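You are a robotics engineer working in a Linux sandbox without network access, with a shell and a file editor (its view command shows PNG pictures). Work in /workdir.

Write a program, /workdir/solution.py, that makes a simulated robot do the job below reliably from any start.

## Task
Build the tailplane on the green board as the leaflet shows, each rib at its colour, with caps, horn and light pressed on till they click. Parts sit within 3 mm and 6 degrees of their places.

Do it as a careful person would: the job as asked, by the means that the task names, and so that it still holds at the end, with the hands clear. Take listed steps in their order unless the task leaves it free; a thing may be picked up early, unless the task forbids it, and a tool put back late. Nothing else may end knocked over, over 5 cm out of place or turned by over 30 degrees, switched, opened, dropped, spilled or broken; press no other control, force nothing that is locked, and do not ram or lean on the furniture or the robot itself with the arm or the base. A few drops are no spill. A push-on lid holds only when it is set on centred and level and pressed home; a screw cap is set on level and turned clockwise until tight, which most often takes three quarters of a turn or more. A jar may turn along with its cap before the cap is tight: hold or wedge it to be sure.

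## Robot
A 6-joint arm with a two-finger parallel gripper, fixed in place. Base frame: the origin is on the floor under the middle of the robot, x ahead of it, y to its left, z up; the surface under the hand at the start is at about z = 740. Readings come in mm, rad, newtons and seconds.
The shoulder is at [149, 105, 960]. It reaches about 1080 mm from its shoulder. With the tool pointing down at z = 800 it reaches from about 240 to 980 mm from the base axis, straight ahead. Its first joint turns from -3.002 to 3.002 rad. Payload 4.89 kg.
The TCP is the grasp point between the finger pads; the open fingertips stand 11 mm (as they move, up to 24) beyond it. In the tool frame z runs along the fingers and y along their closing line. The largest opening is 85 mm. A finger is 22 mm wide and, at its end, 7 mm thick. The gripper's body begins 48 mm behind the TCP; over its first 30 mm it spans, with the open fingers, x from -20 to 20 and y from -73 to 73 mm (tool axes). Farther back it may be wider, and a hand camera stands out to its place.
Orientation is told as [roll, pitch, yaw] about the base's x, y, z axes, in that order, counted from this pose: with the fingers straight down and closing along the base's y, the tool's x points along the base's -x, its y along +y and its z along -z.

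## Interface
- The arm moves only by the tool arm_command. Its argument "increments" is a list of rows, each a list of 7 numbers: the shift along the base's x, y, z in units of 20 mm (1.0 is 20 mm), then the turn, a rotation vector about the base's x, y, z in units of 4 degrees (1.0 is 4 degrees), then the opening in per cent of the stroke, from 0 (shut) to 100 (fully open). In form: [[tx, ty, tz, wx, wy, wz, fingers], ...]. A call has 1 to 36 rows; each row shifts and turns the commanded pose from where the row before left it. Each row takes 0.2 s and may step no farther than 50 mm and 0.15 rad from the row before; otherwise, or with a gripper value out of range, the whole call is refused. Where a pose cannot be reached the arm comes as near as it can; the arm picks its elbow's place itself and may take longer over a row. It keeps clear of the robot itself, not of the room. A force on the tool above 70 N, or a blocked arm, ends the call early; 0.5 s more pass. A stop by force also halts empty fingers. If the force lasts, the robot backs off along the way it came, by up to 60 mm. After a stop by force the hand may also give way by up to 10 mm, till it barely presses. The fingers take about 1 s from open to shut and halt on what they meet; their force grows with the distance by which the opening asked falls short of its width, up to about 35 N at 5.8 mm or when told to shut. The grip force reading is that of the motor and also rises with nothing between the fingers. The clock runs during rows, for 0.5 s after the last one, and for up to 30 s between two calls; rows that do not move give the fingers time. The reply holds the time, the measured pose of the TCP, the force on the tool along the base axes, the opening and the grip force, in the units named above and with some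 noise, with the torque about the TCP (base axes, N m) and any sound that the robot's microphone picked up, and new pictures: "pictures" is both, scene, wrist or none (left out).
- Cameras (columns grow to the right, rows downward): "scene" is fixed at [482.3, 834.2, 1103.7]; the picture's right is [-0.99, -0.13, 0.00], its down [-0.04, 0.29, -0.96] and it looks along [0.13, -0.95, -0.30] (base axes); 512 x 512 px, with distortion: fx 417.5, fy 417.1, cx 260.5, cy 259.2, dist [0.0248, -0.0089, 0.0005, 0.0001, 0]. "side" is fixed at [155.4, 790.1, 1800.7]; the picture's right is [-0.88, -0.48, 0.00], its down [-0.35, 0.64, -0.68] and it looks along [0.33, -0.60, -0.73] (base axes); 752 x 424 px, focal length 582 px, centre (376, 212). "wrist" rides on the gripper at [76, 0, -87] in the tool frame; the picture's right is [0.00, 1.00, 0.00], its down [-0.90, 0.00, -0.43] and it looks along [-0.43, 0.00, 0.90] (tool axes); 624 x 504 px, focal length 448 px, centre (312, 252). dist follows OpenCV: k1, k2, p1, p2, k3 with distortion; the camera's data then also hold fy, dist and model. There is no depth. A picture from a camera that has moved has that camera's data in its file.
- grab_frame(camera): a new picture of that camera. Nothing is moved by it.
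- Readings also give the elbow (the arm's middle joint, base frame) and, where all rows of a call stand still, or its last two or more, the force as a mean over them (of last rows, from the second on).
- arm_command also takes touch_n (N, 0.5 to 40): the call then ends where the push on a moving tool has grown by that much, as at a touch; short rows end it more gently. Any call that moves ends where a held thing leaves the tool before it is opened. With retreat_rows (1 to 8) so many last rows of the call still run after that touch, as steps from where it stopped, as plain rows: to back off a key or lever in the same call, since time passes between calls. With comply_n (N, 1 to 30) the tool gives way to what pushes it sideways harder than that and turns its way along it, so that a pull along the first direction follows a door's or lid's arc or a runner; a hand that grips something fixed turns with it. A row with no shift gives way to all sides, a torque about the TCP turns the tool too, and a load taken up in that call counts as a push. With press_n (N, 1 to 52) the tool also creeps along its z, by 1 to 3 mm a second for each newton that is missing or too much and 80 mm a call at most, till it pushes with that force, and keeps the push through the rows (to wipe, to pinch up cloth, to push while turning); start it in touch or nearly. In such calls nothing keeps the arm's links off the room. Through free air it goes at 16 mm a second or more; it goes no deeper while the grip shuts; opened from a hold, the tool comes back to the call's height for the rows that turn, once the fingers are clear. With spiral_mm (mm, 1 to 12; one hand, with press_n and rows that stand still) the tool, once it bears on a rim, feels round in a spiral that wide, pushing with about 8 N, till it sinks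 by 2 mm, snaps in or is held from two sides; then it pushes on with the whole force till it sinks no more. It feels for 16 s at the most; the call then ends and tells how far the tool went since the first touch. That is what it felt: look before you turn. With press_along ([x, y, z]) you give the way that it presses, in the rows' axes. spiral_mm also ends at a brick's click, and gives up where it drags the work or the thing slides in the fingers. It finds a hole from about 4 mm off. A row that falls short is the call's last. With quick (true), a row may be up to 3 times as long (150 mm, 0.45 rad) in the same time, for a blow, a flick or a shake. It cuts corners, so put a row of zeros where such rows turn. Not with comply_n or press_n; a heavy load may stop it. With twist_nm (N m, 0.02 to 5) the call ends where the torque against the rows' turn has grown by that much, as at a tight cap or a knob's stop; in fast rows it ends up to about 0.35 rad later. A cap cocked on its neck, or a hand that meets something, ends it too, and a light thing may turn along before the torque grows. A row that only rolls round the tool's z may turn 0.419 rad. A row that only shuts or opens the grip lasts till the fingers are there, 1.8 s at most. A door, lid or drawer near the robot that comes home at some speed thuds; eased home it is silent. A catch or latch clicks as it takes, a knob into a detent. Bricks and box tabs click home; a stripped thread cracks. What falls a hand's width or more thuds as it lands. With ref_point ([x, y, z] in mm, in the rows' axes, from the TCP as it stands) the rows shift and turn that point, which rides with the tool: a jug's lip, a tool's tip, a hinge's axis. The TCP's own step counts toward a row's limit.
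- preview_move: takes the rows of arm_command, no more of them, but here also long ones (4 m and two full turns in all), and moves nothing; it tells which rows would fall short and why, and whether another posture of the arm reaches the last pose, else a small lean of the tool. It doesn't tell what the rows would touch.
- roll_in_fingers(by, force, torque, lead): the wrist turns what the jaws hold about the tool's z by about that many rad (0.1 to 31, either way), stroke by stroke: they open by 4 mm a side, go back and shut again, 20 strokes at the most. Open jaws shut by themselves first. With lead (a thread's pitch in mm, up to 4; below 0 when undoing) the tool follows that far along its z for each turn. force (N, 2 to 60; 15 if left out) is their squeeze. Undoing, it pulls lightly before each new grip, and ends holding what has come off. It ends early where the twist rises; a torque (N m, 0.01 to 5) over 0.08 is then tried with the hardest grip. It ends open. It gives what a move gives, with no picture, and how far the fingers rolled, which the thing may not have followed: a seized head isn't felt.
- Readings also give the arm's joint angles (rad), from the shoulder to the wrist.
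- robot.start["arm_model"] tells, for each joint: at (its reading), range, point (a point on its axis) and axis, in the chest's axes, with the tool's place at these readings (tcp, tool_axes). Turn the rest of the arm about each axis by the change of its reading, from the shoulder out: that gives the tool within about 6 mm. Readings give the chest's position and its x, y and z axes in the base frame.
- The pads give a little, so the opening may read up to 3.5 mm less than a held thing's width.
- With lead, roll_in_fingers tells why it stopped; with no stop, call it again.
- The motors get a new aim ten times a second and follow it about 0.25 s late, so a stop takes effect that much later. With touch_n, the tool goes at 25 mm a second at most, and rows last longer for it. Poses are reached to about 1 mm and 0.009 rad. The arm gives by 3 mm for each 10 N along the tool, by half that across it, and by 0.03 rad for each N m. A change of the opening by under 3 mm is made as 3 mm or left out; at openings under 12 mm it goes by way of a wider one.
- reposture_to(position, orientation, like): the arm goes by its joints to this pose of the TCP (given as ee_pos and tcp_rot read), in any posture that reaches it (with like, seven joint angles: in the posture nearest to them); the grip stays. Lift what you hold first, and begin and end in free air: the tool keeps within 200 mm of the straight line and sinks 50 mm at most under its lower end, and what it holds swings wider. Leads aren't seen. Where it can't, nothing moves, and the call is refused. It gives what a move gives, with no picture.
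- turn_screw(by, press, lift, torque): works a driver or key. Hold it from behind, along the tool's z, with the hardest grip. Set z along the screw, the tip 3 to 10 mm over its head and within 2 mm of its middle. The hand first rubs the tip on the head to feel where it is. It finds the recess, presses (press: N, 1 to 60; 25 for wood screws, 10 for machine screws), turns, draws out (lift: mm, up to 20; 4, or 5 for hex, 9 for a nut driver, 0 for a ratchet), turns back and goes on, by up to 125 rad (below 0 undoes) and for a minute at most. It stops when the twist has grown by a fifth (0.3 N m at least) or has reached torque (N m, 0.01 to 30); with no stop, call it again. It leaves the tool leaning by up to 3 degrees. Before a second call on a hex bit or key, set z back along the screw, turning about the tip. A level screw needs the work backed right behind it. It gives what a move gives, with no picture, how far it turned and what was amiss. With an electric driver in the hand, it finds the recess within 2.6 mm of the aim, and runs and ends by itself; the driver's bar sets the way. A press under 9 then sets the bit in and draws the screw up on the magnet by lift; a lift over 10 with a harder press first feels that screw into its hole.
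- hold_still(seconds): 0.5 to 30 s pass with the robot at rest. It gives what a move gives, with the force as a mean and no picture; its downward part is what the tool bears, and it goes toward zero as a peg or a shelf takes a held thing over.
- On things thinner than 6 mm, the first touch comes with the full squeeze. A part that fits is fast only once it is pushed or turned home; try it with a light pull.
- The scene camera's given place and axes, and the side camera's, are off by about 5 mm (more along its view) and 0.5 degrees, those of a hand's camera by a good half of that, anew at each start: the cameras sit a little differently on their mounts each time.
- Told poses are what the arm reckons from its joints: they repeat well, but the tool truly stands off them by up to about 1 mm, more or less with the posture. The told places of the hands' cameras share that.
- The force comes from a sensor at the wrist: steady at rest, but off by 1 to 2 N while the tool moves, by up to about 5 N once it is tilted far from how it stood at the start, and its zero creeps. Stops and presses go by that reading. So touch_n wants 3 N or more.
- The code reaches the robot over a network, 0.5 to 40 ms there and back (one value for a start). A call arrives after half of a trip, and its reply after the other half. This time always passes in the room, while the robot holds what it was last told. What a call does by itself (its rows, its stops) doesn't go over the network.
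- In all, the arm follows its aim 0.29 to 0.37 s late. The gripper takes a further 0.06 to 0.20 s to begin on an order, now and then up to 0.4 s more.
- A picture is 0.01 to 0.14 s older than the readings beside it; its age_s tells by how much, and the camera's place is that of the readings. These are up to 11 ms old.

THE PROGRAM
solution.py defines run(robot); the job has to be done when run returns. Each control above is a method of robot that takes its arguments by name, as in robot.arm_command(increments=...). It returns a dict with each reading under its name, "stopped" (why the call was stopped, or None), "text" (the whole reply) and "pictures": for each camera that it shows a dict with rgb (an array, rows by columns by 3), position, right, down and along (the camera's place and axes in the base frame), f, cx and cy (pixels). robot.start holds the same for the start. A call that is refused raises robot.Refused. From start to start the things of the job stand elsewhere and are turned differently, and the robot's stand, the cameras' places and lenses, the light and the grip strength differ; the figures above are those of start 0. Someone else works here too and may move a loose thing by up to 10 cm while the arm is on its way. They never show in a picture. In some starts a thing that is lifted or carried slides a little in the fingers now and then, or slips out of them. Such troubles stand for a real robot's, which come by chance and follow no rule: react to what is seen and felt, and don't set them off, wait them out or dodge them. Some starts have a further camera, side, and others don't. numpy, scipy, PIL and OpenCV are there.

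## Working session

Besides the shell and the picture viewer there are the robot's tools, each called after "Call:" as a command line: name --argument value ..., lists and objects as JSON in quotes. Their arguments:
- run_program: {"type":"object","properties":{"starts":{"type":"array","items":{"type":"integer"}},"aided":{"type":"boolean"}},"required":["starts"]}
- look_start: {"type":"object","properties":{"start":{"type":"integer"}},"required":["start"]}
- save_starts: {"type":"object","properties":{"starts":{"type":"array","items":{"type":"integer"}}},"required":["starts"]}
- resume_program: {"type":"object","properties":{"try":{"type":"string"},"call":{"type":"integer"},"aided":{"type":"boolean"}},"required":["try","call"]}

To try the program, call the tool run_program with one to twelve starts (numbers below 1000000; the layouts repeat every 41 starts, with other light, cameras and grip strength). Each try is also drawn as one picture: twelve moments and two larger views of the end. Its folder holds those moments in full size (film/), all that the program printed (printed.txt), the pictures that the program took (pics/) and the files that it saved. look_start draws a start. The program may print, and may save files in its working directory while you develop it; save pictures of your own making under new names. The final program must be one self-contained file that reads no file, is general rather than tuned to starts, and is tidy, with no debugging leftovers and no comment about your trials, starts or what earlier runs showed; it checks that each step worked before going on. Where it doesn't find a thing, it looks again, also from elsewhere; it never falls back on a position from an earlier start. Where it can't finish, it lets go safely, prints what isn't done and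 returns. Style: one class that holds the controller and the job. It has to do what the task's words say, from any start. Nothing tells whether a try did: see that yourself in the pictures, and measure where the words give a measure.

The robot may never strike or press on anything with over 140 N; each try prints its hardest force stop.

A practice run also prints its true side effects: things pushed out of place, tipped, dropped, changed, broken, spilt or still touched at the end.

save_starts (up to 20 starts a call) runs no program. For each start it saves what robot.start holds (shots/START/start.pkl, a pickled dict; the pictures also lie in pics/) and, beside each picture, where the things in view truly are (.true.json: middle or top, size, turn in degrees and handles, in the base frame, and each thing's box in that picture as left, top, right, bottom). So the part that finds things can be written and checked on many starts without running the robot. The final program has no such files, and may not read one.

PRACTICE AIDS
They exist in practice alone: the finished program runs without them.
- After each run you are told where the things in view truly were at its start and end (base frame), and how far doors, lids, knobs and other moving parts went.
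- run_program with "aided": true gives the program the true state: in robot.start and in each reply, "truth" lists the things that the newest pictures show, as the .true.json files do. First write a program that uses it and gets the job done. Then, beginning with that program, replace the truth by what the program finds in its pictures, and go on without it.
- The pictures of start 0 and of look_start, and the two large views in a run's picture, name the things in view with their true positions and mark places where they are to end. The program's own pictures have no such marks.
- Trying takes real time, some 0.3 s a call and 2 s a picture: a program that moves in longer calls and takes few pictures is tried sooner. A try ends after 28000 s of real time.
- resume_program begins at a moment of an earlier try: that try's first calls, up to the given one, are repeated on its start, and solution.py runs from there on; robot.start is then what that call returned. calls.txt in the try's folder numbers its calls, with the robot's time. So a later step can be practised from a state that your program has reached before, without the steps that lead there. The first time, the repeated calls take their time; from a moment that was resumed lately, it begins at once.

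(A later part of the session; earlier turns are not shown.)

```bash
cd /workdir; sed -n 1,370p src/h_builder.py
```

```text
# ---------------------------------------------------------------- the job

SURFACE_Z = 740.0
CRUISE_Z = 80.0


class Trouble(Exception):
    """A step did not work out."""


class NoWay(Trouble):
    """The arm has no free way to a pose."""


class NoGrip(Trouble):
    """A part can't be gripped as it lies."""


class TailplaneBuilder:
    """Drives the arm and keeps track of the bench.  All poses in here are in the jig frame."""

    def __init__(self, robot):
        self.robot = robot
        self.jig = pose((0, 0, SURFACE_Z - BENCH_Z))
        self.clicked = False
        self.read(robot.start)
        self.aim, self.opening = self.tool, FULL_OPENING
        self.mount = inv(self.jig @ self.tool) @ View(robot.start["pictures"]["wrist"]).told
        self.mount_error, self.gains = np.eye(4), np.ones(3)
        self.board = Thing("board", board_shape(), np.eye(4))
        self.holders = Thing("holders", holders_shape(), np.eye(4))
        self.room = Thing("room", room_shape())
        self.leaflet = Thing("leaflet", leaflet_shape())
        self.parts = make_parts()
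        self.held = self.in_hand = None
        self.rng = np.random.default_rng(0)

    # ------------------------------------------------------------ moving

    def read(self, reply):
        self.reply = reply
        measured = pose(reply["ee_pos"], rot=Rotation.from_euler("xyz", reply["tcp_rot"]).as_matrix() @ DOWN)
        self.tool = inv(self.jig) @ measured
        self.force = self.jig[:3, :3].T @ reply["force"]
        self.clicked |= bool(re.search(r"heard:.*(snap|click)", reply["text"]))

    @property
    def shoulder(self):
        arm = self.robot.start
        return apply(inv(self.jig), np.add(arm["chest position"], arm["arm_model"]["point"][0]))

    def follow(self, path, step=40.0, **guards):
        """Moves the aim through some poses; returns why the arm stopped on the way, or None."""
        poses = [self.aim]
        for goal in path:
            start = poses[-1]
            change = difference(start, goal)
            count = int(max(np.linalg.norm(change[:3]) / step, np.linalg.norm(change[3:]) / 7.5)) + 1
            poses += [moved(start, change * (i + 1) / count) for i in range(count)]
        for first in range(0, len(poses) - 1, 36):
            chunk = poses[first:first + 37]
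            changes = [difference(self.jig @ a, self.jig @ b) for a, b in zip(chunk, chunk[1:])]
            rows = [[*c[:3] / 20, *c[3:] / 4, self.opening / FULL_OPENING * 100] for c in changes]
            try:
                self.read(self.robot.arm_command(increments=np.array(rows).tolist(), **guards))
            except self.robot.Refused as refusal:
                raise Trouble(f"a move was refused ({refusal})") from refusal
            stopped = self.reply["stopped"]
            self.aim = chunk[-1]
            if stopped:
                self.aim = nearest_on(chunk, self.tool) if "row's line" in stopped else self.tool
            if self.held is not None and (self.reply["width"] < 1.5 or "left the tool" in (stopped or "")):
                part, self.held = self.held, None
                row = np.argmin([np.linalg.norm((t - self.tool)[:3, 3]) for t in chunk])
                part.lose(chunk[max(row - 2, 0)] @ self.in_hand)
                raise Trouble(f"the {part.name} slipped out of the fingers")
            if stopped:
                return stopped
        return None

    def settle(self, goal, reach=0.0):
        """Goes to a pose in free air and trims the aim till points that far off are near their places."""
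        for _ in range(3):
            if self.follow([goal, goal]):
                raise Trouble("the hand met something")
            error = difference(goal, self.tool)
            if np.abs(error[:3]).max() < 0.65 and np.abs(error[3:]).max() < max(0.3, np.degrees(0.6 / (reach + 35))):
                return
            self.aim = moved(self.aim, error * np.where(np.abs(error) > [1.2] * 3 + [0.6] * 3, 1, 0.6))
        self.aim = goal

    def obstacles(self, *without):
        things = [self.board, self.holders, self.room, self.leaflet, *self.parts]
        return np.vstack([apply(t.pose, t.shape.skin) for t in things
                          if t.pose is not None and t is not self.held and t not in without])

    def is_free(self, tool, points):
        """Whether arm, hand and what it holds keep well away from some points in this pose."""
        posture = Posture(tool, self.shoulder)
        if not posture.reachable or arm_gap(posture, points) < 0 or hand_gap(tool, self.opening, points) < 8:
            return False
        if self.held is None:
            return True
        local, shape = apply(inv(tool @ self.in_hand), points), self.held.shape
        return not np.any(np.all((local > shape.low - 10) & (local < shape.high + 10), axis=1))

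    @property
    def cruise(self):
        """A height at which the hand passes over all the parts."""
        return max([CRUISE_Z] + [apply(part.pose, part.shape.corners)[:, 2].max() + 16
                                 for part in self.parts if part.pose is not None and part is not self.held])

    def raised(self, tool, height=None):
        """The pose lifted till neither the hand nor what it holds reaches below a height."""
        height = self.cruise if height is None else height
        corners = hand_corners(min(self.opening, 11))
        if self.held is not None:
            corners = np.vstack([corners, apply(self.in_hand, self.held.shape.corners)])
        return shifted(tool, Z * max(0, height - apply(tool, corners)[:, 2].min()))

    def skimming(self, path):
        """A path with the held part no higher than it takes to pass over what is near, so that it can't fall far."""
        points, tops = self.obstacles()[::3], []
        own = np.vstack([hand_corners(self.reply["width"]), apply(self.in_hand, self.held.shape.points[::4])])
        for tool in path:
            outline = apply(tool, own)
            outline = outline[outline[:, 2] < outline[:, 2].min() + 50, :2]
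            near = KDTree(outline).query(points[:, :2], distance_upper_bound=35)[0] < 35
            tops.append(points[near, 2].max(initial=BENCH_Z))
        heights = np.minimum(maximum_filter1d(tops, 3) + 15 + 0.02 * self.held.shape.length, self.cruise)
        low = [self.raised(shifted(tool, -500 * Z), height) for tool, height in zip(path, heights)]
        low[0] = shifted(low[0], Z * max(0, (self.aim - low[0])[2, 3]))
        return low[:1] * 2 + low[:-1] + path[-1:]

    def route(self, goal):
        """A way up, across and down that keeps clear of the tall things."""
        points, cruise = self.obstacles(), self.cruise
        points = points[points[:, 2] > CRUISE_Z - 20]
        ends = np.array([self.raised(t) for t in (self.aim, goal)])

        def drawn_in(tool, by):
            return shifted(tool, -by * unit((tool[:3, 3] - self.shoulder) * (1, 1, 0)))

        def is_free(tool):
            return np.linalg.norm((ends - tool)[:, :3, 3], axis=1).min() < 25 or self.is_free(tool, points)

        for higher, nearer in ((0, 0), (0, 60), (60, 0), (60, 60), (0, 140), (140, 60), (140, 140), (260, 140)):
            ways = [self.raised(drawn_in(t, nearer), cruise + higher) for t in ends]
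            stops = [ends[0], *ways, ends[1]] if higher or nearer else ends
            path = [ends[0]] + [t for a, b in zip(stops, stops[1:]) for t in sweep(a, b, self.shoulder)]
            if all(map(is_free, path)):
                low = path if higher or self.held is None else self.skimming(path)
                return (low if low is path or all(map(is_free, low[3:])) else path) + [goal]
        raise NoWay("there is no free way")

    def travel(self, goal):
        stopped = self.follow(self.route(goal) + [goal])
        if stopped:
            raise NoWay(f"the arm was stopped on its way ({stopped})")
        self.aim = self.tool

    def rise(self):
        self.follow([self.raised(self.aim)] * 2, step=25)

    def set_opening(self, opening):
        self.opening = np.clip(opening, 0, FULL_OPENING)
        self.follow([self.aim])

    # ------------------------------------------------------------ seeing

    def take_view(self):
        view = View(self.robot.grab_frame(camera="wrist")["pictures"]["wrist"])
        view.camera = inv(self.jig) @ view.told @ self.mount_error
        view.balance(self.gains)
        fingers = finger_shape(round(2 * self.reply["width"]) / 2)
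        hand = Canvas(view).draw(fingers, inv(self.mount @ self.mount_error), HAND).owner == HAND
        view.hand = cv2.dilate(np.uint8(hand), np.ones((5, 5))) > 0
        return view

    def look_at(self, target, distance, swing=0.0, tilt=0.0):
        """A list with a view of a point from about that distance, or none if there is no room.

        The tool is swung about the vertical and tilted outward by about the given angles.
        """
        points = self.obstacles()
        outward = heading(np.asarray(target) - self.shoulder)
        self.opening = FULL_OPENING
        for farther, tilted, swung in itertools.product((0, 70, 150), (0, 12, -12, 24), (0, 30, -30, 60)):
            rot = turn(Z, outward + swing + swung) @ turn(Y, -tilt - tilted) @ DOWN
            tool = pose(target - rot @ apply(self.mount, Z * (distance + farther)), rot=rot)
            if self.is_free(tool, points) and self.raised(tool)[2, 3] < tool[2, 3] + 1:
                with contextlib.suppress(Trouble):
                    self.travel(tool)
                    return [self.take_view()]
        return []

    def look_round(self, target, distance):
        """Views of a spot from three sides and from above."""
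        return [view for swing, tilt in ((-120, 5), (0, 10), (0, -22), (120, 5))
                for view in self.look_at(target, distance, swing, tilt)]

    def survey(self):
        """Views of the whole bench."""
        spots = [(x, -130) for x in (-370, -120, 130, 370)] + [(540, -20)]
        spots += [(x, 130) for x in (390, 130, -130, -370)]
        return [view for x, y in spots for view in self.look_at(np.array([x, y, BENCH_Z]), 400, tilt=-12)]

    def scenes(self, views, *without):
        """The views, each with a depth picture of all that is known to stand on the bench."""
        things = [t for t in (self.board, self.holders, self.leaflet, *self.parts)
                  if t.pose is not None and t is not self.held and t not in without]
        scenes = [(view, Canvas(view)) for view in views]
        for (view, canvas), (owner, thing) in itertools.product(scenes, enumerate(things)):
            canvas.draw(thing.shape, inv(view.camera) @ thing.pose, owner)
        return scenes

    def move_jig(self, by, views=()):
        """Moves the jig frame, while the arm and the given views stay where they are."""
        self.jig = self.jig @ by
        self.tool, self.aim = inv(by) @ self.tool, inv(by) @ self.aim
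        for view in views:
            view.camera = inv(self.jig) @ view.told @ self.mount_error

    def find_board(self):
        """Puts the jig frame roughly on the green board."""
        views = [View(picture) for picture in self.robot.start["pictures"].values()]
        for view in views:
            view.balance(grey_gains(view.rgb.reshape(-1, 3)))
        self.move_jig(np.eye(4), views)
        outward = heading(self.tool[:3, 3] - self.shoulder)
        guess, _ = spot_board(views, self.shoulder)
        targets = [guess[:3, 3]] + [self.shoulder * (1, 1, 0) + 720 * turn(Z, outward + side)[:, 0]
                                    for side in (0, -35, 35, -70, 70)]
        for target in targets:
            self.follow([self.raised(self.aim, 310)])
            views = self.look_at(target, 490)
            found, share = spot_board(views, self.shoulder)
            if share > 0.2 and np.linalg.norm(found[:3, 3] - target) > 60:
                views += self.look_at(found[:3, 3], 490)
                found, share = spot_board(views, self.shoulder)
            if share > 0.5:
                self.move_jig(found, views)
                self.gains = grey_gains(np.vstack([bench_colours(view) for view in views]))
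                match = align(self.board.shape, [(v, Canvas(v)) for v in views],
                              lambda x, view: inv(view.camera) @ twist(x), (10, 10, 2, 0.1, 0.1, 3),
                              {0: 15, 1: 15, 5: 4})
                self.move_jig(twist(match.x * (1, 1, 1, 0, 0, 1)), views)
                self.room.pose = np.eye(4)
                return views
        raise Trouble("the green board is nowhere to be seen")

    def calibrate(self, views):
        """Fits the jig frame and the wrist camera's mounting to views of the board."""
        sigma = (3, 3, 2, 0.01, 0.01, 1, 3, 3, 3, 0.4, 0.4, 0.4)
        for view in views:
            view.balance(self.gains)
        scenes = []
        for view in views:
            seen = align(self.board.shape, [(view, Canvas(view))], lambda x, v: inv(v.camera) @ twist(x),
                         (4, 4, 2, 0.3, 0.3, 1), {0: 9, 1: 9, 5: 1.5})
            scenes.append((view, inv(view.camera) @ twist(seen.x)))
        marks = self.board.shape.points[::40]

        def place(x, view):
            return inv(view.camera @ twist(x[6:])) @ twist(x[:6])

        def misses(x):
            errors = [(v.pixels(apply(place(x, v), marks)) - v.pixels(apply(seen, marks))).ravel()
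                      for v, seen in scenes]
            return np.r_[np.concatenate(errors) / 5, x / sigma]

        start = least_squares(misses, np.zeros(12), loss="soft_l1", f_scale=0.5).x
        match = align(self.board.shape, [(v, Canvas(v)) for v in views], place, sigma, start=start, rounds=5)
        self.mount_error = self.mount_error @ twist(match.x[6:])
        self.move_jig(twist(match.x[:6] * (1, 1, 1, 0, 0, 1)), views)
        return match

    def locate(self, part, views, window=(BENCH_X, BENCH_Y), anyhow=False):
        """Looks for a part in its holders, upright on the bench, lying, and if need be in any pose."""
        if not views:
            return 0.0
        scenes = self.scenes(views, part)
        others = [other for other in self.parts if other is not part and other.pose is not None]
        homes = [h for h in part.homes if all(np.linalg.norm((h - other.pose)[:3, 3]) > 8 for other in others)]
        homes += [] if part.pose is None else [part.pose]
        best = max((sight(part.shape, home, scenes, level(3, 1.5)) for home in homes),
                   key=lambda s: s.merit, default=Sighting(None))
        for rests, lead in ((part.rests[:1], 1.15), (part.rests[1:], 1.15 if anyhow else 1.4)):
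            if best.merit < (0.7 if anyhow else 0.5):
                found = search(part, rests, scenes, window, others)
                best = found if found.merit > lead * best.merit else best
        if anyhow and best.merit < 0.7:
            found = steadied(part, hunt(part.shape, scenes, self.obstacles(part), window, self.rng), scenes)
            best = found if found.merit > 1.1 * best.merit else best
        part.pose = part.righted(best.pose) if best.merit > 0.33 else None
        return best.merit

    def find_again(self, part):
        """Looks for a part round where it was last, then all over the bench, and at last closely."""
        def around(spot, reach):
            return [np.clip((at - reach, at + reach), *limits) for at, limits in zip(spot, (BENCH_X, BENCH_Y))]

        views, merit, length = [], 0.0, part.shape.length
        if part.last_at is not None:
            views = self.look_round(part.last_at * (1, 1, 0), 310 + 0.3 * length)
            self.review(views, part.last_at)
            merit = self.locate(part, views, around(part.last_at, 130 + 0.5 * length), True)
        if merit < 0.5:
            merit = self.locate(part, views + self.survey(), anyhow=True)
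        if part.pose is not None and (merit < 0.6 or length < 60):
            spot = apply(part.pose, part.shape.middle)
            merit = self.locate(part, self.look_round(spot, 170 + 0.5 * length), around(spot, 30 + 0.5 * length), True)
        if part.pose is None or (merit < 0.45 and length < 60):
            part.pose = None
            raise Trouble(f"the {part.name} is nowhere to be seen")

    def review(self, views, spot):
        """Refits the loose parts near a spot, and looks for those that have gone."""
        for part in self.parts:
            if part.placed or part.pose is None or np.linalg.norm(
                    (apply(part.pose, part.shape.points) - spot)[:, :2], axis=1).min() > 110:
                continue
            seen = sight(part.shape, part.pose, self.scenes(views, part), level(4, 2))
            if seen.merit > 0.3:
                part.pose = seen.pose
            else:
                part.lose(part.pose)
                self.locate(part, views)

    def confirm(self, part, view):
        """Refits a loose part in a close view, and gives it up for lost if it is not there."""
        seen = sight(part.shape, part.pose, self.scenes([view], part), level(4, 0 if len(part.turns) > 2 else 3))
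        if seen.merit < 0.27:
            part.lose(part.pose)
            raise Trouble(f"the {part.name} is not where it was")
        part.pose = seen.pose

    def gauge(self, view):
        """Fits the pose of the held part between the fingers, where it may have sunk or swung."""
        shape, scenes = self.held.shape, self.scenes([view])
        pads = pose(Z * (fingertip(self.reply["width"]) - 7))
        camera, local = inv(view.camera) @ self.tool @ pads, inv(pads) @ self.in_hand
        down = -self.tool[2, :3] * (1, 0, 1)
        trials = [(0.04, 0, (0.8, 0.4, 0.5, 0.5, 0.3, 0.7), {0: 1.5})]
        trials += [(0.0, sunk, (0.8 + 3 * abs(down[0]), 0.4, 3, 0.7, 3, 0.7), {0: 1.5, 2: 2.5, 4: 4}) for sunk in (1.5, 5)]
        trials += [(-0.2, 4, (6, 0.5, 6, 1, 10, 1), {0: 12, 2: 10, 4: 20})]
        best = None
        for favour, sunk, sigma, ranges in trials:
            match = align(shape, scenes, lambda x, _: camera @ twist(x) @ local, sigma, ranges,
                          np.r_[sunk * down, 0, 0, 0], rounds=4)
            score = match.support + favour - 0.1 * max(0, -1.5 - match.x[:3] @ down)
            if best is None or score > best[0]:
                best = score, match
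        self.in_hand = pads @ twist(best[1].x) @ local
        return best[1]

    def offset_seen(self, thing, view):
        """How far a thing seems to lie off its pose in a view with the held part."""
        scenes = self.scenes([view], thing)
        scenes[0][1].draw(self.held.shape, inv(view.camera) @ self.tool @ self.in_hand, HAND)
        seen = sight(thing.shape, thing.pose, scenes, (), sigma=(1, 1, 0.2, 0.05, 0.05, 0.3))
        return seen.pose @ inv(thing.pose) if seen.support > 0.4 else np.eye(4)

    def misfit(self, part, views):
        """Measures a part that should be in its seat; returns how far it is off, a degree counting 0.5 mm."""
        scenes = self.scenes(views, part)
        seat = min((part.target @ pose(yaw=yaw) for yaw in part.turns), key=lambda s: part.shape.distance(s, part.pose))
        seen = sight(part.shape, seat, scenes, level(1.5, 1), (1, 1, 0.4, 1.5, 0.3, 1.5))
        others = [sight(part.shape, shifted(seat, Z * up), scenes, (3, 0, 4, 0, 800 / (part.shape.length + 40)), (3, 3, 4, 3, 3, 3))
                  for up in (3, 9)]
```

```bash
cd /workdir; sed -n 371,720p src/h_builder.py
```

```text
        other = max(others, key=lambda s: s.merit)
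        seen = other if other.merit > seen.merit + 0.06 else seen
        if seen.merit < 0.25:
            return np.inf
        ends = [part.shape.middle + side * X * np.ptp(part.shape.corners[:, 0]) / 2 for side in (-1, 1)]
        off = max(*np.linalg.norm(apply(seen.pose, ends) - apply(seat, ends), axis=1),
                  0.5 * np.linalg.norm(difference(seat, seen.pose)[3:]))
        part.pose = seat if off < 1.5 else seen.pose
        return off

    def check(self, parts, step, tolerance):
        """Looks whether some parts are in their seats, closely where in doubt, and presses home what stands proud.

        The parts of earlier steps are half hidden, so they are measured less well and given more leeway.
        """
        views = [view for x, swing in ((-70, 75), (0, 0), (70, -75))
                 for view in self.look_at(np.array([x, -10, 20]), 290, swing, 5)]
        for part in parts:
            limit = tolerance if part.step == step else 6.5
            if not part.placed or part.carrier or self.misfit(part, views) < limit - 0.5:
                continue
            for pressed in (False, True):
                off = self.misfit(part, self.look_round(apply(part.seat, part.shape.middle), 170 + 0.3 * part.shape.length))
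                if pressed or not limit < off < 12:
                    break
                self.attempt(self.tamp, part, [10])
            part.placed = off < limit
            if off == np.inf:
                part.lose(part.seat)

    # ------------------------------------------------------------ planning

    def stages(self, part, rests):
        """Poses on the bare bench, within easy reach, where a part may be put down; the roomiest first."""
        cell, low = 4.0, np.array([BENCH_X[0], BENCH_Y[0]])
        bare = np.ones((int(np.ptp(BENCH_X) / cell), int(np.ptp(BENCH_Y) / cell)), np.uint8)
        last = np.array(bare.shape) - 1
        bare[tuple(np.clip((self.obstacles(part)[:, :2] - low) // cell, 0, last).astype(int).T)] = 0
        room = np.pad(cv2.distanceTransform(bare, cv2.DIST_L2, 5)[9:-9, 9:-9], 9) * cell
        spots = np.argwhere(bare[::3, ::3]) * 3
        off_reach = np.abs(np.hypot(*(low + spots * cell - self.shoulder[:2]).T) - 600)
        spots, off_reach = spots[off_reach < 200], off_reach[off_reach < 200]
        stages = []
        for rest, yaw in itertools.product(rests, (0, 90, 180, 270)):
            rest = pose(yaw=yaw) @ rest
            rest = shifted(rest, -apply(rest, part.shape.middle) * (1, 1, 0))
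            outline = np.unique(apply(rest, part.shape.points)[:, :2] // (2 * cell), axis=0).astype(int) * 2 + 1
            least = room[tuple(np.clip(spots[:, None] + outline, 0, last).T)].min(0)
            worth = (least > 12) * np.minimum(least, 120) * (1 - off_reach / 400)
            for _ in range(3):
                if worth.any():
                    spot = spots[worth.argmax()]
                    stages.append((worth.max(), shifted(rest, np.r_[low + spot * cell, 0])))
                    worth[np.linalg.norm(spots - spot, axis=1) * cell < 200] = 0
        return [stage for _, stage in sorted(stages, key=lambda stage: -stage[0])]

    def next_carry(self, part):
        """The plan that takes a part to its seat, or to where it can be gripped better."""
        points = self.obstacles(part)
        plan = plan_carry(part, part.pose, part.target, points, self.shoulder, True)
        if plan.cost < 20:
            return plan
        aloft = shifted(part.pose, 150 * Z + 200 * unit((self.shoulder - part.pose[:3, 3]) * (1, 1, 0)))
        if plan_carry(part, part.pose, aloft, points, self.shoulder, False).grip:
            plans = [plan_chain(part, self.stages(part, part.rests), points, self.shoulder)]
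            if not plans[0].grip:
                plans += [plan_to_wall(part, wall, side, points, self.shoulder) for wall in part.walls for side in (0, 180)]
            plan = min(plans, key=lambda plan: plan.cost)
        if not plan.grip and not overreach(apply(part.pose, part.shape.middle), self.shoulder):
            plan = plan_pinch(part, points, self.shoulder, self.rng)
        if not plan.grip:
            raise NoGrip(f"there is no way to grip the {part.name}")
        return plan

    # ------------------------------------------------------------ handling

    def take(self, part):
        """Looks closely at a part, grips it and lifts it; returns the plan that it follows."""
        for _ in range(3):
            plan, before = self.next_carry(part), part.pose
            grasp = part.pose @ plan.hold
            self.opening = plan.opening
            above = self.raised(shifted(grasp, 50 * Z))
            behind = self.raised(grasp @ pose(-Z * min((above - grasp)[2, 3] / -grasp[2, 2], 150)))
            self.travel(behind if self.is_free(behind, self.obstacles()) else above)
            self.confirm(part, self.take_view())
            if part.shape.distance(before, part.pose) < 3:
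                break
        grasp = part.pose @ plan.hold
        ready, deepest = stand_off(grasp), grasp @ pose(Z * plan.grip.sink)
        self.follow([shifted(ready, Z * (self.aim - ready)[2, 3]), shifted(ready, 40 * Z)])
        self.settle(shifted(ready, 40 * Z))
        if self.follow([ready, deepest, deepest], step=5, touch_n=7) and self.tool[2, 3] > grasp[2, 3] + 1.5:
            part.lose(part.pose)
            raise Trouble(f"the fingers met something beside the {part.name}")
        error = untwist(inv(self.tool) @ grasp)
        self.set_opening(0.0)
        least, most = (0, plan.grip.width + 4) if plan.goal is None else plan.grip.width + np.array([-4.5, 2.5])
        if not max(least, 1.5) < self.reply["width"] < most:
            self.set_opening(plan.opening)
            self.follow([ready])
            part.lose(part.pose)
            raise Trouble(f"the fingers missed the {part.name}")
        self.held, self.in_hand = part, twist(error * (1, 0, 1, 0, 1, 0)) @ inv(plan.hold)
        self.follow([shifted(self.aim, 14 * Z)], step=7)
        return plan

    def lower(self, goal, drop):
        """Lowers the held part till it is drop above its goal; returns by how much it falls short.

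        Where a chamfer pushes the part aside, the hand gives way.
        """
        tool = goal @ inv(self.in_hand)
        above = shifted(tool, Z * (self.held.entry + 5))
        self.follow([shifted(above, Z * (self.aim - above)[2, 3]), above])
        self.settle(above, np.linalg.norm(apply(self.in_hand, self.held.shape.corners), axis=1).max())
        idle, depth, pushed = self.force, tool[2, 3] + drop, False
        for attempt in range(14):
            push = self.force - idle
            if attempt == 0 or (pushed and np.linalg.norm(push) < 2.5):
                self.follow([shifted(self.aim, Z * (depth - (0 if drop else 1.5) - self.aim[2, 3]))] * 2,
                            step=3.5, touch_n=9)
                pushed = False
            else:
                aside = np.clip(push[:2] / 5, -1.2, 1.2) * (np.abs(push[:2]) > 1.5)
                if push[2] > 14 and not aside.any():
                    break
                self.follow([shifted(self.aim, np.r_[aside, -2.0 * (push[2] < 14)])] * 2)
                pushed = True
            if self.tool[2, 3] - depth < 1.3:
                break
        return self.tool[2, 3] - depth

    def push(self, forces):
        """Pushes straight down with growing forces till something clicks."""
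        for force in forces:
            if not self.clicked:
                self.follow([self.aim] * 7, press_n=force, press_along=[0, 0, -1])
                self.aim = shifted(self.tool, -Z * force / 2.6)
        self.follow([shifted(self.tool, Z)])
        self.aim = self.tool

    def let_go(self, opening, place):
        self.held.pose, self.held = place, None
        self.set_opening(opening)
        self.follow([stand_off(self.aim)] + [self.raised(stand_off(self.aim))] * 2, step=25)

    def put(self, plan):
        """Carries the held part to the goal of its plan, sets it in and lets go."""
        part = self.held
        self.clicked = False
        most = harmless_drop(part, plan.goal, plan.seating)
        site = Site(part.shape, plan.goal, self.obstacles(), self.shoulder, RELEASE_MARGINS, most + 2 * (most > 0) + plan.grip.sink)
        for attempt in range(3):
            hover = shifted(plan.goal, Y * 14 * (part.shape.length > 250))
            self.travel(self.raised(hover @ inv(self.in_hand)))
            view = self.take_view()
            self.gauge(view)
            off_centre = apply(self.in_hand, plan.hold[:3, 3])[1]
            tool = plan.goal @ inv(self.in_hand) @ pose(Y * off_centre)
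            (cost,), (opening,), (drop,) = site.stances(tool[None], plan.grip.width)
            if cost == np.inf or not site.admits(tool):
                raise Trouble(f"the {part.name} sits badly in the fingers")
            goal = self.offset_seen(part.carrier or self.board, view) @ plan.goal if plan.seating else plan.goal
            short = self.lower(goal, drop)
            if short < (3.5 if part.carrier else 1.8) + 2 * attempt or self.clicked or not plan.seating:
                break
        else:
            raise Trouble(f"the {part.name} does not go in")
        pressed = plan.seating and part.carrier is not None
        if pressed and not drop:
            self.push([22])
        self.let_go(opening + self.reply["width"] - plan.grip.width, plan.goal)
        if pressed and not self.clicked:
            self.tamp(part, (25, 38, 51))
        if pressed and not self.clicked:
            raise Trouble(f"the {part.name} has not clicked")
        part.placed = plan.seating

    def tamp(self, part, forces):
        """Presses a part down with the shut fingers."""
        crown = apply(part.pose, part.crown)
        tools = np.array([pose(crown + Z * fingertip(0), rot=turn(Z, yaw) @ DOWN) for yaw in range(0, 360, 30)])
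        site = Site(part.shape, part.pose, self.obstacles(part), self.shoulder, RELEASE_MARGINS)
        room = np.minimum(site.others.spare(tools, 0.0)[:, 3], 6)
        tool = tools[np.argmin(posture_costs(tools, 0.0, self.shoulder) - room)]
        self.opening = 0.0
        self.travel(shifted(tool, 25 * Z))
        self.settle(shifted(tool, 14 * Z))
        self.follow([shifted(tool, -4 * Z)] * 2, step=3, touch_n=5)
        self.push(forces)
        self.rise()

    def stand_up(self, part, wall):
        """Pushes a flat part against a wall with one fingertip and rolls it upright there."""
        thickness, height = np.ptp(part.shape.corners, axis=0)[1:]
        tool, away = roll_start(part, part.pose, wall, self.shoulder), wall.foot[:3, 1]
        start = shifted(tool, away * (wall.gap + 4))
        part.lose(part.pose)
        self.opening = FULL_OPENING
        self.travel(shifted(start, 35 * Z))
        self.settle(shifted(start, 20 * Z))
        if self.follow([start, start], step=5, touch_n=7) and self.tool[2, 3] > start[2, 3] + 2:
            raise Trouble(f"the fingers met something beside the {part.name}")
        self.follow([shifted(tool, -4 * away)] * 2, step=3, touch_n=7)
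        radius, corner = height - ROLL_PRELOAD - ROLL_GAP, shifted(self.tool, -away * height - Z * ROLL_GAP)
        arc = [shifted(corner, away * (radius * np.cos(a) + (thickness - ROLL_GAP) * np.sin(a))
                       + Z * (radius * np.sin(a) + ROLL_GAP * np.cos(a))) for a in np.radians(np.linspace(0, 87, 22))]
        self.follow(arc[:1] + arc + arc[-1:] + [shifted(arc[-1], 8 * Z)], step=3)
        self.rise()

    def roll_over(self):
        """Turns the held bar on to its next side."""
        part, opening = self.held, self.reply["width"] + 11
        for place in tipping_places(part, self.in_hand, opening, self.obstacles(), self.shoulder)[:8]:
            with contextlib.suppress(NoWay):
                self.travel(self.raised(place @ inv(self.in_hand), 35))
                self.gauge(self.take_view())
                tool = place @ inv(self.in_hand)
                self.settle(shifted(tool, 12 * Z))
                self.follow([tool, tool], step=4, touch_n=4)
                self.let_go(opening, place)
                return part.lose(place)
        raise Trouble(f"there is no room to roll the {part.name} over")

    def shove(self, part):
        """Pushes a part a little way into the open with the shut fingers, or drags it by its top."""
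        plan = plan_shove(part, self.obstacles(part), self.shoulder, self.rng)
        if plan is None:
            raise Trouble(f"the {part.name} is out of reach")
        tool, stroke = plan
        part.lose(shifted(part.pose, stroke / 2))
        self.opening = 0.0
        self.travel(shifted(tool, 45 * Z))
        self.settle(shifted(tool, 40 * Z))
        if self.follow([tool, tool], step=5, touch_n=4):
            tool = shifted(self.tool, -1.5 * Z)
        self.follow([tool, shifted(tool, stroke), shifted(tool, stroke)], step=5, touch_n=14)
        self.follow([shifted(self.tool, Z - 3 * unit(stroke))])
        self.rise()

    def set_aside(self):
        """Puts the held part down on the bare bench, tilted so that it settles well, or else where the hand is."""
        part, width = self.held, self.reply["width"]
        self.rise()
        place = self.tool @ self.in_hand
        places = [pose(rot=turn(X, tilt) @ turn(Z, -heading(place[:, 0]))) @ place for tilt in (0, -20, 20, -42, 42)]
        place = min(places[:1] + [p for p in places if lean(p @ inv(self.in_hand)) < 50], key=part.falls_to)
        place = shifted(place, Z * (BENCH_Z - apply(place, part.shape.corners)[:, 2].min()))
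        tools = np.reshape(self.stages(part, [place]), (-1, 4, 4)) @ inv(self.in_hand)
        costs = (posture_costs(tools, width, self.shoulder, 30) + 0.6 * np.arange(len(tools))
                 + 0.02 * np.linalg.norm((tools - self.tool)[:, :3, 3], axis=1))
        for tool in tools[np.argsort(costs)[:np.isfinite(costs).sum()]]:
            if hand_gap(self.raised(tool, BENCH_Z + 4), min(width + 14, FULL_OPENING), self.obstacles()) > 3:
                with contextlib.suppress(NoWay):
                    self.travel(self.raised(tool, 20))
                    break
        self.follow([shifted(self.aim, -Z * (self.aim[2, 3] - BENCH_Z))], step=4, touch_n=4)
        self.let_go(width + 14, self.tool @ self.in_hand)
        part.lose(part.pose)

    # ------------------------------------------------------------ the job

    def prepare(self):
        """Finds the board, the leaflet's stand and the parts."""
        views = self.find_board()
        for x, distance, swing, tilt in ((0, 330, 0, -25), (-60, 260, 75, 0), (60, 260, -75, 0), (0, 250, 0, 15)):
            views += self.look_at(x * X, distance, swing, tilt)
        self.calibrate(views)
        views += self.survey()
        leaflet = spot_leaflet(self.leaflet.shape, self.scenes(views))
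        if leaflet.support < 0.25:
            views += [view for x in (-250, 0, 250) for view in self.look_at(np.array([x, 150, BENCH_Z]), 480, tilt=-12)]
            leaflet = spot_leaflet(self.leaflet.shape, self.scenes(views))
        self.leaflet.pose = leaflet.pose
        for part in sorted(self.parts, key=lambda part: part.name == "root block"):
            self.locate(part, views)

    def carry(self, part):
        """Brings a part to its seat or, failing that, to where it is easier to get at."""
        if part.pose is None:
            self.find_again(part)
        try:
            plan = self.take(part)
        except NoGrip:
            return self.shove(part)
        if plan.goal is None:
            return self.set_aside()
        if part.trestles and self.reply["width"] > plan.grip.width + 0.45:
            return self.roll_over()
        self.put(plan)
        if plan.wall:
            self.stand_up(part, plan.wall)

    def attempt(self, action, *things):
        """Tries something and tells whether it went well; if not, the hand is emptied and lifted."""
        try:
            action(*things)
            return True
        except Trouble as trouble:
            print(f"Trouble: {trouble}.")
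        self.clear_hand()
        return False

    def clear_hand(self):
        with contextlib.suppress(Trouble):
            if self.held is not None:
                self.set_aside()
        self.rise()

    def mount_part(self, part):
        """Carries a part till it is in its seat or has given trouble too often."""
        troubles = 0
        for _ in range(14):
            if part.placed or troubles > 5:
                return
            troubles += not self.attempt(self.carry, part)

    def build(self):
        self.prepare()
        for step in sorted({part.step for part in self.parts}):
            due = [part for part in self.parts if part.step <= step]
            for tolerance in (3.0, 4.0, 5.0):
                for part in due:
                    self.mount_part(part)
                self.check(due, step, tolerance)
                if all(part.placed for part in due):
                    break
            else:
                raise Trouble(f"step {step} of the leaflet could not be finished")

    def run(self):
        try:
            self.build()
        except Trouble as trouble:
            print(f"Stopped: {trouble}.")
        finally:
            missing = [part.name for part in self.parts if not part.placed]
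            print(f"Not in place: {', '.join(missing)}." if missing else "The tailplane is built.")
            self.clear_hand()
            self.follow([self.raised(self.aim, 200)])


def run(robot):
    TailplaneBuilder(robot).run()
```

```bash
cd /workdir; cat mk.sh; cat dev/dbg.py; cat dev/ed.py; cat dev/rp.py; cat dev/res.py; cat dev/sm.sh; cat dev/t18.py; cat dev/reg.py; ls dev; ls runs | tail -30; df -h . | tail -1; nproc
```

```text
#!/bin/bash
# mk.sh [extra dev files]: assembles solution.py
cd /workdir && cat src/*.py "$@" > solution.py && python -m py_compile solution.py && python -m pyflakes solution.py 2>/dev/null | head


# ======================= development logging =======================
import time as _time, pickle as _pickle, traceback as _tb
np.set_printoptions(precision=1,suppress=True,linewidth=220)
_log=open('log.txt','w'); _n=[0]; _tiles=[]; _last=[None]; _fits=[]
def LOG(*a): print(*a,file=_log,flush=True)
class _Robot:
    def __init__(s,r): s.r=r; s.start=r.start; s.Refused=r.Refused
    def __getattr__(s,k):
        f=getattr(s.r,k)
        def g(**kw):
            out=f(**kw); _n[0]+=1; _widths[_n[0]]=out.get('width')
            extra=[l for l in out['text'].split('\n') if not l.startswith(('time','ee_pos','tcp_rot','force','mean force','ft_torque','width','grasp_force','joint','elbow','chest','wrist','stopped in row')) and l.strip()]
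            if k=='grab_frame': return out
            if out['stopped'] or extra or 'press_n' in kw or (_inlower[0] and ('touch_n' in kw or _inlower[0]>1)):
                if _inlower[0]: _inlower[0]=2
                b=_B[0]; R=b.jig[:3,:3].T; t=apply(inv(b.jig),out['ee_pos'])
                LOG('      #%d'%_n[0],{q:v for q,v in kw.items() if q not in('increments','press_along')},'tcp',t,'F',R@out['force'],'T',np.round(100*R@out['ft_torque']),'w',out['width'],(out['stopped'] or '').replace('the force on the tool changed by as much as was asked','touch').replace('; the commanded pose now lies on the row\'s line, as far along as the tool got','')[:150],' | '.join(extra)[:260])
            return out
        return g
_inlower=[0]; _B=[None]; _widths={}
_align=align
def align(*a,**k):
    _last[0]=m=_align(*a,**k); _fits.append(m); del _fits[:-8]; return m
def _tile(label,m=None):
    m=m or _last[0]
    for o in m.outlines[:1]:
        im=np.clip(255*(o.view.rgb[...,::-1]/255.)**0.77,0,255).astype(np.uint8)
        a=np.maximum(o.pixels.min(0)-30,0).astype(int); b=(o.pixels.max(0)+30).astype(int); im=im[a[1]:b[1],a[0]:b[0]]
        z=min(3,420/max(im.shape[:2])); im=cv2.resize(im,None,fx=z,fy=z,interpolation=cv2.INTER_CUBIC)
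        for p in o.pixels: cv2.circle(im,tuple(np.round(((p-a+0.5)*z-0.5)*16).astype(int).tolist()),10,(255,0,255),-1,cv2.LINE_AA,4)
        im=np.pad(im,((16,0),(0,max(0,150-im.shape[1])),(0,0))); cv2.putText(im,'%d %s'%(_n[0],label),(1,12),0,0.42,(255,255,255),1,cv2.LINE_AA)
        import os; os.makedirs('fits',exist_ok=True); cv2.imwrite('fits/%03d_%s.jpg'%(_n[0],label.replace(' ','_')),im,[1,92])
def _wrap(name,after,before=None):
    f=getattr(TailplaneBuilder,name,None)
    if f is None: return
    def g(self,*a,**k):
        ctx=before(self,*a,**k) if before else None; t0=_time.process_time()
        try: r=f(self,*a,**k)
        except Trouble as e:
            _inlower[0]=0
            LOG('   !! #%d %s: %s'%(_n[0],name,e),[w for w in _widths.values() if w is not None][-3:] if 'missed' in str(e) else '')
            if name in('confirm','gauge') and _last[0]: _tile('FAIL '+name); LOG('      support %.2f colour %.2f'%(_last[0].support,colour_share(_last[0].outlines)))
            raise
        after(self,r,ctx,_time.process_time()-t0,*a,**k); return r
    setattr(TailplaneBuilder,name,g)
def _state(b):
    _pickle.dump(dict(jig=b.jig,gains=b.gains,mount=b.mount,err=b.mount_error,leaflet=b.leaflet.pose,parts=[(p.pose,p.placed) for p in b.parts]),open('state%03d.pkl'%_n[0],'wb'))
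def _q(): return 'sup %.2f col %.2f'%(_last[0].support,colour_share(_last[0].outlines))
def _plan(b,p,c,t,part,*a):
    if p.goal is None: return LOG('   plan cost PINCH %.1f w %.0f open %.0f tip'%(p.cost,p.grip.width,p.opening),apply(p.hold,Z*fingertip(p.grip.width)).round(),'lean %.0f'%lean(part.pose@p.hold),'%.1fs'%t)
    LOG('   plan cost %.1f w %.0f open %.0f tip'%(p.cost,p.grip.width,p.opening),apply(p.hold,Z*fingertip(p.grip.width)),'lean %.0f %.0f'%(lean(part.pose@p.hold),lean(p.goal@p.hold)),'skew' if not np.allclose(p.hold,p.hold) else '','goal',untwist(p.goal),'%.1fs'%t)
_wrap('next_carry',_plan)
_wrap('calibrate',lambda b,r,c,t,v:LOG('calibrated',untwist(b.jig),untwist(b.mount_error),'%.2f'%r.support))
_wrap('locate',lambda b,r,c,t,p,*a,**k:LOG('   #%d locate %-17s %.2f'%(_n[0],p.name,r),*([] if p.pose is None else [apply(p.pose,p.shape.middle).round(),'up',p.pose[2,:3].round(2).tolist(),'yaw %.0f'%heading(p.pose[:,0])]),'%.0fs'%t))
for _k in('stand_up','shove'): _wrap(_k,lambda *a:_inlower.__setitem__(0,0),lambda b,p,*a,_k=_k:(LOG('   #%d %s'%(_n[0],_k),p.name),_state(b),_inlower.__setitem__(0,2)))
_wrap('roll_over',lambda b,*a:(_inlower.__setitem__(0,0),LOG('   #%d rolled over; stand_up'%_n[0])),lambda b:_inlower.__setitem__(0,2))
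_wrap('confirm',lambda b,r,c,t,p,*a:(LOG('   #%d confirm'%_n[0],_q(),difference(c,p.pose)),_tile('confirm '+p.name)),lambda b,p,*a:p.pose)
_wrap('gauge',lambda b,r,c,t,*a:(LOG('   #%d gauge'%_n[0],'sup %.2f col %.2f'%(r.support,colour_share(r.outlines)),r.x,'+-',r.spread,'w',b.reply['width'],'%.1fs'%t),_tile('gauge '+b.held.name,r)))
_wrap('offset_seen',lambda b,r,c,t,th,v:(LOG('   offset',th.name,_q(),difference(th.pose,r@th.pose)),th is b.board or _tile('offset '+th.name)))
def _insp(b,r,c,t,p,v):
    s=min((p.seat@pose(yaw=y) for y in p.turns),key=lambda s:p.shape.distance(s,p.pose))
    if r>1.5 or p.step==max(q.step for q in b.parts if q.placed or q is p):
        LOG('   #%d misfit %-16s %.1f'%(_n[0],p.name,r),difference(s,p.pose),len(v),'!!' if r>2.5 else '')
_wrap('misfit',_insp)
_wrap('check',lambda b,r,c,t,*a:(LOG('   check %.0fs'%t),_state(b)))
_wrap('find_again',lambda *a:None,lambda b,p:(LOG('   find_again',p.name,p.last_at),_state(b)))
_wrap('follow',lambda *a,**k:None); _wrap('put',lambda *a,**k:None); _wrap('set_aside',lambda *a,**k:LOG('   set aside'))
_wrap('lower',lambda b,r,c,t,g,d,*a:(LOG('   lower drop %.0f short'%d,np.round(r,1),'off',difference(g,b.tool@b.in_hand)),_inlower.__setitem__(0,0)),lambda *a:_inlower.__setitem__(0,1))
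_wrap('take',lambda b,r,c,t,p:LOG('   #%d took w %.1f'%(_n[0],b.reply['width'])),lambda b,p:(LOG('== %s (after #%d, t=%.0f)'%(p.name,_n[0],b.reply['time'])),_state(b)))
for _k in('push','tamp','feel_in'): _wrap(_k,lambda b,r,c,t,*a,_k=_k,**k:LOG('   #%d %s'%(_n[0],_k),a[-1],'clicked',b.clicked))
_sl=spot_leaflet
def spot_leaflet(*a):
    s=_sl(*a); LOG('leaflet %.2f'%s.support,None if s.pose is None else untwist(s.pose)); return s
_run=run
def run(robot):
    _pickle.dump(robot.start,open('start.pkl','wb')); r=_Robot(robot); _init=TailplaneBuilder.__init__
    def init(self,*a): _B[0]=self; _init(self,*a)
    TailplaneBuilder.__init__=init
    try: _run(r)
    except Exception: LOG(_tb.format_exc()); raise
    finally: LOG('end #%d cpu %.0f'%(_n[0],_time.process_time())); _state(_B[0]); _pickle.dump(_widths,open('widths.pkl','wb'))
def sub(path,old,new,count=1):
    path='/workdir/src/'+path if '/' not in path else path
    s=open(path).read(); assert s.count(old)>=1,(path,old); assert count!=1 or s.count(old)==1,('ambiguous',old); open(path,'w').write(s.replace(old,new))
def between(path,start,end,new):
    path='/workdir/src/'+path if '/' not in path else path
    s=open(path).read(); a=s.index(start); b=s.index(end,a+1); open(path,'w').write(s[:a]+new+s[b:])
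"""replay helper: a builder at call n of a run"""
from lib import *
import json,re,os
class Fake:
    def __init__(s,start): s.start=start
    def grab_frame(s,camera): return {'pictures':{'wrist':s.pic}}
def picture(run,n):
    calls=[int(l.split()[0]) for l in open(run+'/calls.txt') if 'grab_frame' in l]
    n=sorted(int(os.path.basename(f).split('_')[0]) for f in glob.glob(run+'/pics/*_wrist.png'))[calls.index(n)-len(calls)]
    j=json.load(open(f'{run}/pics/{n:03d}_wrist.json')); j=j.get('camera',j) if isinstance(j.get('camera'),dict) else j
    j['rgb']=cv2.imread(f'{run}/pics/{n:03d}_wrist.png')[...,::-1].copy(); return j
def at(tag,n,width=None):
    run=glob.glob(f'/workdir/runs/{tag}*')[0]; s=int(run.split('start')[-1])
    f=f'{run}/start.pkl' if os.path.exists(f'{run}/start.pkl') else f'/workdir/shots/{s}/start.pkl'
    b=TailplaneBuilder(Fake(pickle.load(open(f,'rb')))); b.run=run
    st=pickle.load(open(max((int(f.split('state')[-1][:-4]),f) for f in glob.glob(run+'/state*.pkl') if int(f.split('state')[-1][:-4])<=n)[1],'rb'))
    b.jig,b.gains,b.mount,b.mount_error,b.leaflet.pose=st['jig'],st['gains'],st['mount'],st['err'],st['leaflet']; b.room.pose=np.eye(4)
    for p,(q,ok) in zip(b.parts,st['parts']): p.pose,p.placed=q,ok
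    b.P={p.name:p for p in b.parts}
    return b
def shot(b,n,width=None):
    b.robot.pic=picture(b.run,n)
    if width is None: width=[w for k,w in pickle.load(open(b.run+'/widths.pkl','rb')).items() if k<=n and w is not None][-1]
    b.reply={'width':width}; v=b.take_view(); b.tool=b.aim=inv(b.jig)@v.told@inv(b.mount); return v
"""res.py tag call ...: writes dev/st.py, which lets a resumed program start from the builder's state"""
import sys,glob,pickle,base64,numpy as np
sts=[]
for tag,n in zip(sys.argv[1::2],map(int,sys.argv[2::2])):
    run=glob.glob(f'/workdir/runs/{tag}*')[0]; start=pickle.load(open(run+'/start.pkl','rb'))
    f=max((int(f.split('state')[-1][:-4]),f) for f in glob.glob(run+'/state*.pkl') if int(f.split('state')[-1][:-4])<=n)[1]; print(f)
    st=pickle.load(open(f,'rb')); st['arm']={k:start[k] for k in('arm_model','chest position')}; st['n']=n
    st['t']=[float(l.split()[1]) for l in open(run+'/calls.txt') if l.split()[0]==str(n)][0]; sts.append(st)
open('/workdir/dev/st.py','w').write('''
import base64 as _b64
_STS=_pickle.loads(_b64.b64decode(%r))
_init0=TailplaneBuilder.__init__
def _init1(b,robot):
    _ST=min(_STS,key=lambda s:abs(s['t']-robot.start['time'])); _n[0]=_ST['n']
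    robot.start=dict(robot.start,**_ST['arm']); robot.start['pictures']=robot.grab_frame(camera='wrist')['pictures']; _pickle.dump(robot.start,open('start.pkl','wb'))
    _init0(b,robot); b.jig,b.gains,b.mount,b.mount_error,b.leaflet.pose=(_ST[k] for k in('jig','gains','mount','err','leaflet')); b.room.pose=np.eye(4)
    for p,(q,ok) in zip(b.parts,_ST['parts']): p.pose,p.placed=q,ok
    b.read(robot.start); b.aim=b.tool; b.opening=85.0; b.P={p.name:p for p in b.parts}
TailplaneBuilder.__init__=_init1
TailplaneBuilder.prepare=lambda b:None
''' % base64.b64encode(pickle.dumps(sts)))
#!/bin/bash
# sm.sh tag [from] [lines]: only what is out of the ordinary
awk "/${2:-==}/,0" /workdir/runs/$1*/log.txt | grep -E "==|!!|DROP|locate|plan cost|GAVE|shove|stand_up|aside|tamp|push|reach|Error|Trace|end #" | grep -v -E " (put|follow|confirm|next_carry):" | python3 -c "
import sys,re
last=None
for l in sys.stdin:
    l=re.sub(r' +',' ',l.strip()).replace('[ ','['); l=re.sub(r' [0-9.]+s$','',l)
    if l.startswith('=='):
        name=l[3:l.index(' (')]; n=re.search(r'#\d+',l)[0]
        print(('\n== '+name if name!=last else '')+' '+n,end=' '); last=name; continue
    m=re.match(r'plan cost (\S+) w (\S+) open (\S+) tip \[.*?\] lean (\S+) (\S+) (skew )?goal \[(\S+) (\S+) (\S+)',l)
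    if m: l='P(c%.0f w%s/%s %s>%s %s@%.0f,%.0f,%.0f)'%(float(m[1]),m[2],m[3],m[4],m[5],m[6] or '',float(m[7]),float(m[8]),float(m[9]))
    l=re.sub(r'FORCED DROP .*? (0\.\d+) .*',r'DROP',l); l=re.sub(r'^#\d+ (push|tamp) .*? clicked ',r'\1 ',l)
    l=re.sub(r'locate '+(last or 'zz')+' ','L',l).replace('. ',' ').replace('.]',']').replace(', ',',').replace('.0,',',').replace('.0]',']').replace('-0,','0,')
    print(l[:140],end='; ')
print()
" | head -${3:-60}
from rp import *
import sys
def grabs(tag,a,b):
    run=glob.glob(f'/workdir/runs/{tag}*')[0]
    return [c for c in (int(l.split()[0]) for l in open(run+'/calls.txt') if 'grab_frame' in l) if a<c<=b]
def crop(v,p,r=110,z=1.8):
    c=np.clip(v.project(np.array([p],float))[0].astype(int),r,np.array(v.size[::-1])-r)
    im=np.clip(255*(v.rgb[...,::-1]/255.)**0.77,0,255).astype(np.uint8)[c[1]-r:c[1]+r,c[0]-r:c[0]+r]
    return cv2.resize(im,None,fx=z,fy=z,interpolation=cv2.INTER_CUBIC)[::-1,::-1]
if __name__=='__main__':
    ims=[]
    for tag,a,e,p in (('016_start2',191,200,(-265,-120,10)),('016_start0',212,221,(-100,-70,20))):
        b=at(tag,a+1); ims+=[crop(shot(b,c),p) for c in grabs(tag,a,e)]
    sheet(ims,1600)
from t18 import *
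for tag in sys.argv[1:]:
    b=at(tag,29); old=[p.pose for p in b.parts]
    views=[shot(b,c,85) for c in grabs(tag,0,29)]
    for p in b.parts: p.pose=None
    t=time.time(); s=spot_leaflet(b.leaflet.shape,b.scenes(views)[:0]+[(v,Canvas(v).draw(b.board.shape,inv(v.camera),0)) for v in views])
    out=['leaf %.2f %.1f'%(s.support,np.linalg.norm((s.pose-b.leaflet.pose)[:3,3]))]; ms=[]
    for p in sorted(b.parts,key=lambda p:p.name=='root block'):
        m=b.locate(p,views); q=old[b.parts.index(p)]; ms.append(m)
        d=np.inf if p.pose is None or q is None else min(p.shape.distance(p.pose,q@pose(yaw=y)) for y in p.turns)
        if d>1.5 or m<0.5: out.append('%s %.2f d%.1f'%(p.name,m,d))
    print(tag,'mean %.2f'%np.mean(ms),*out,'%.0fs'%(time.time()-t),sep='; ',flush=True)
base.py
cal0.py
cover.py
dbg.py
det0.pkl
det1.pkl
det8.pkl
e1.py
e2.py
e3.py
e4.py
e5.py
e6.py
e7.py
e8.py
e9.py
ed.py
fall.py
falls.pkl
fitdome.py
fits.py
h0.npy
hunt_015_start10.pkl
hunt_015_start4.pkl
hunt_015_start9.pkl
hunt_016_start0.pkl
hunt_016_start2.pkl
lay.py
lg.sh
lib.py
meas.py
mem.py
p.py
rect.py
reg.py
res.py
rp.py
sm.sh
src_with_skew
st.py
t1.py
t10.py
t11.py
t12.py
t13.py
t14.py
t15.py
t16.py
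t17.py
t18.py
t19.py
t2.py
t20.py
t21.py
t22.py
t23.py
t24.py
t3.py
t4.py
t5.py
t6.py
t7.py
t8.py
t9.py
tp.py
truth.py
x1.py
x2.py
015_start9
016_start0
016_start2
016_start4
017_start3
017_start5
018_start5
019_start6
019_start7
020_start7
021_start11
021_start12
022_start11
022_start12
023_start13
023_start14
023_start15
024_start14
025_start16
025_start17
025_start18
025_start19
025_start20
025_start21
026_start10
026_start16
026_start17
026_start22
026_start27
026_start8
/dev/vda        252G  4.2G   77G   6% /
2
```

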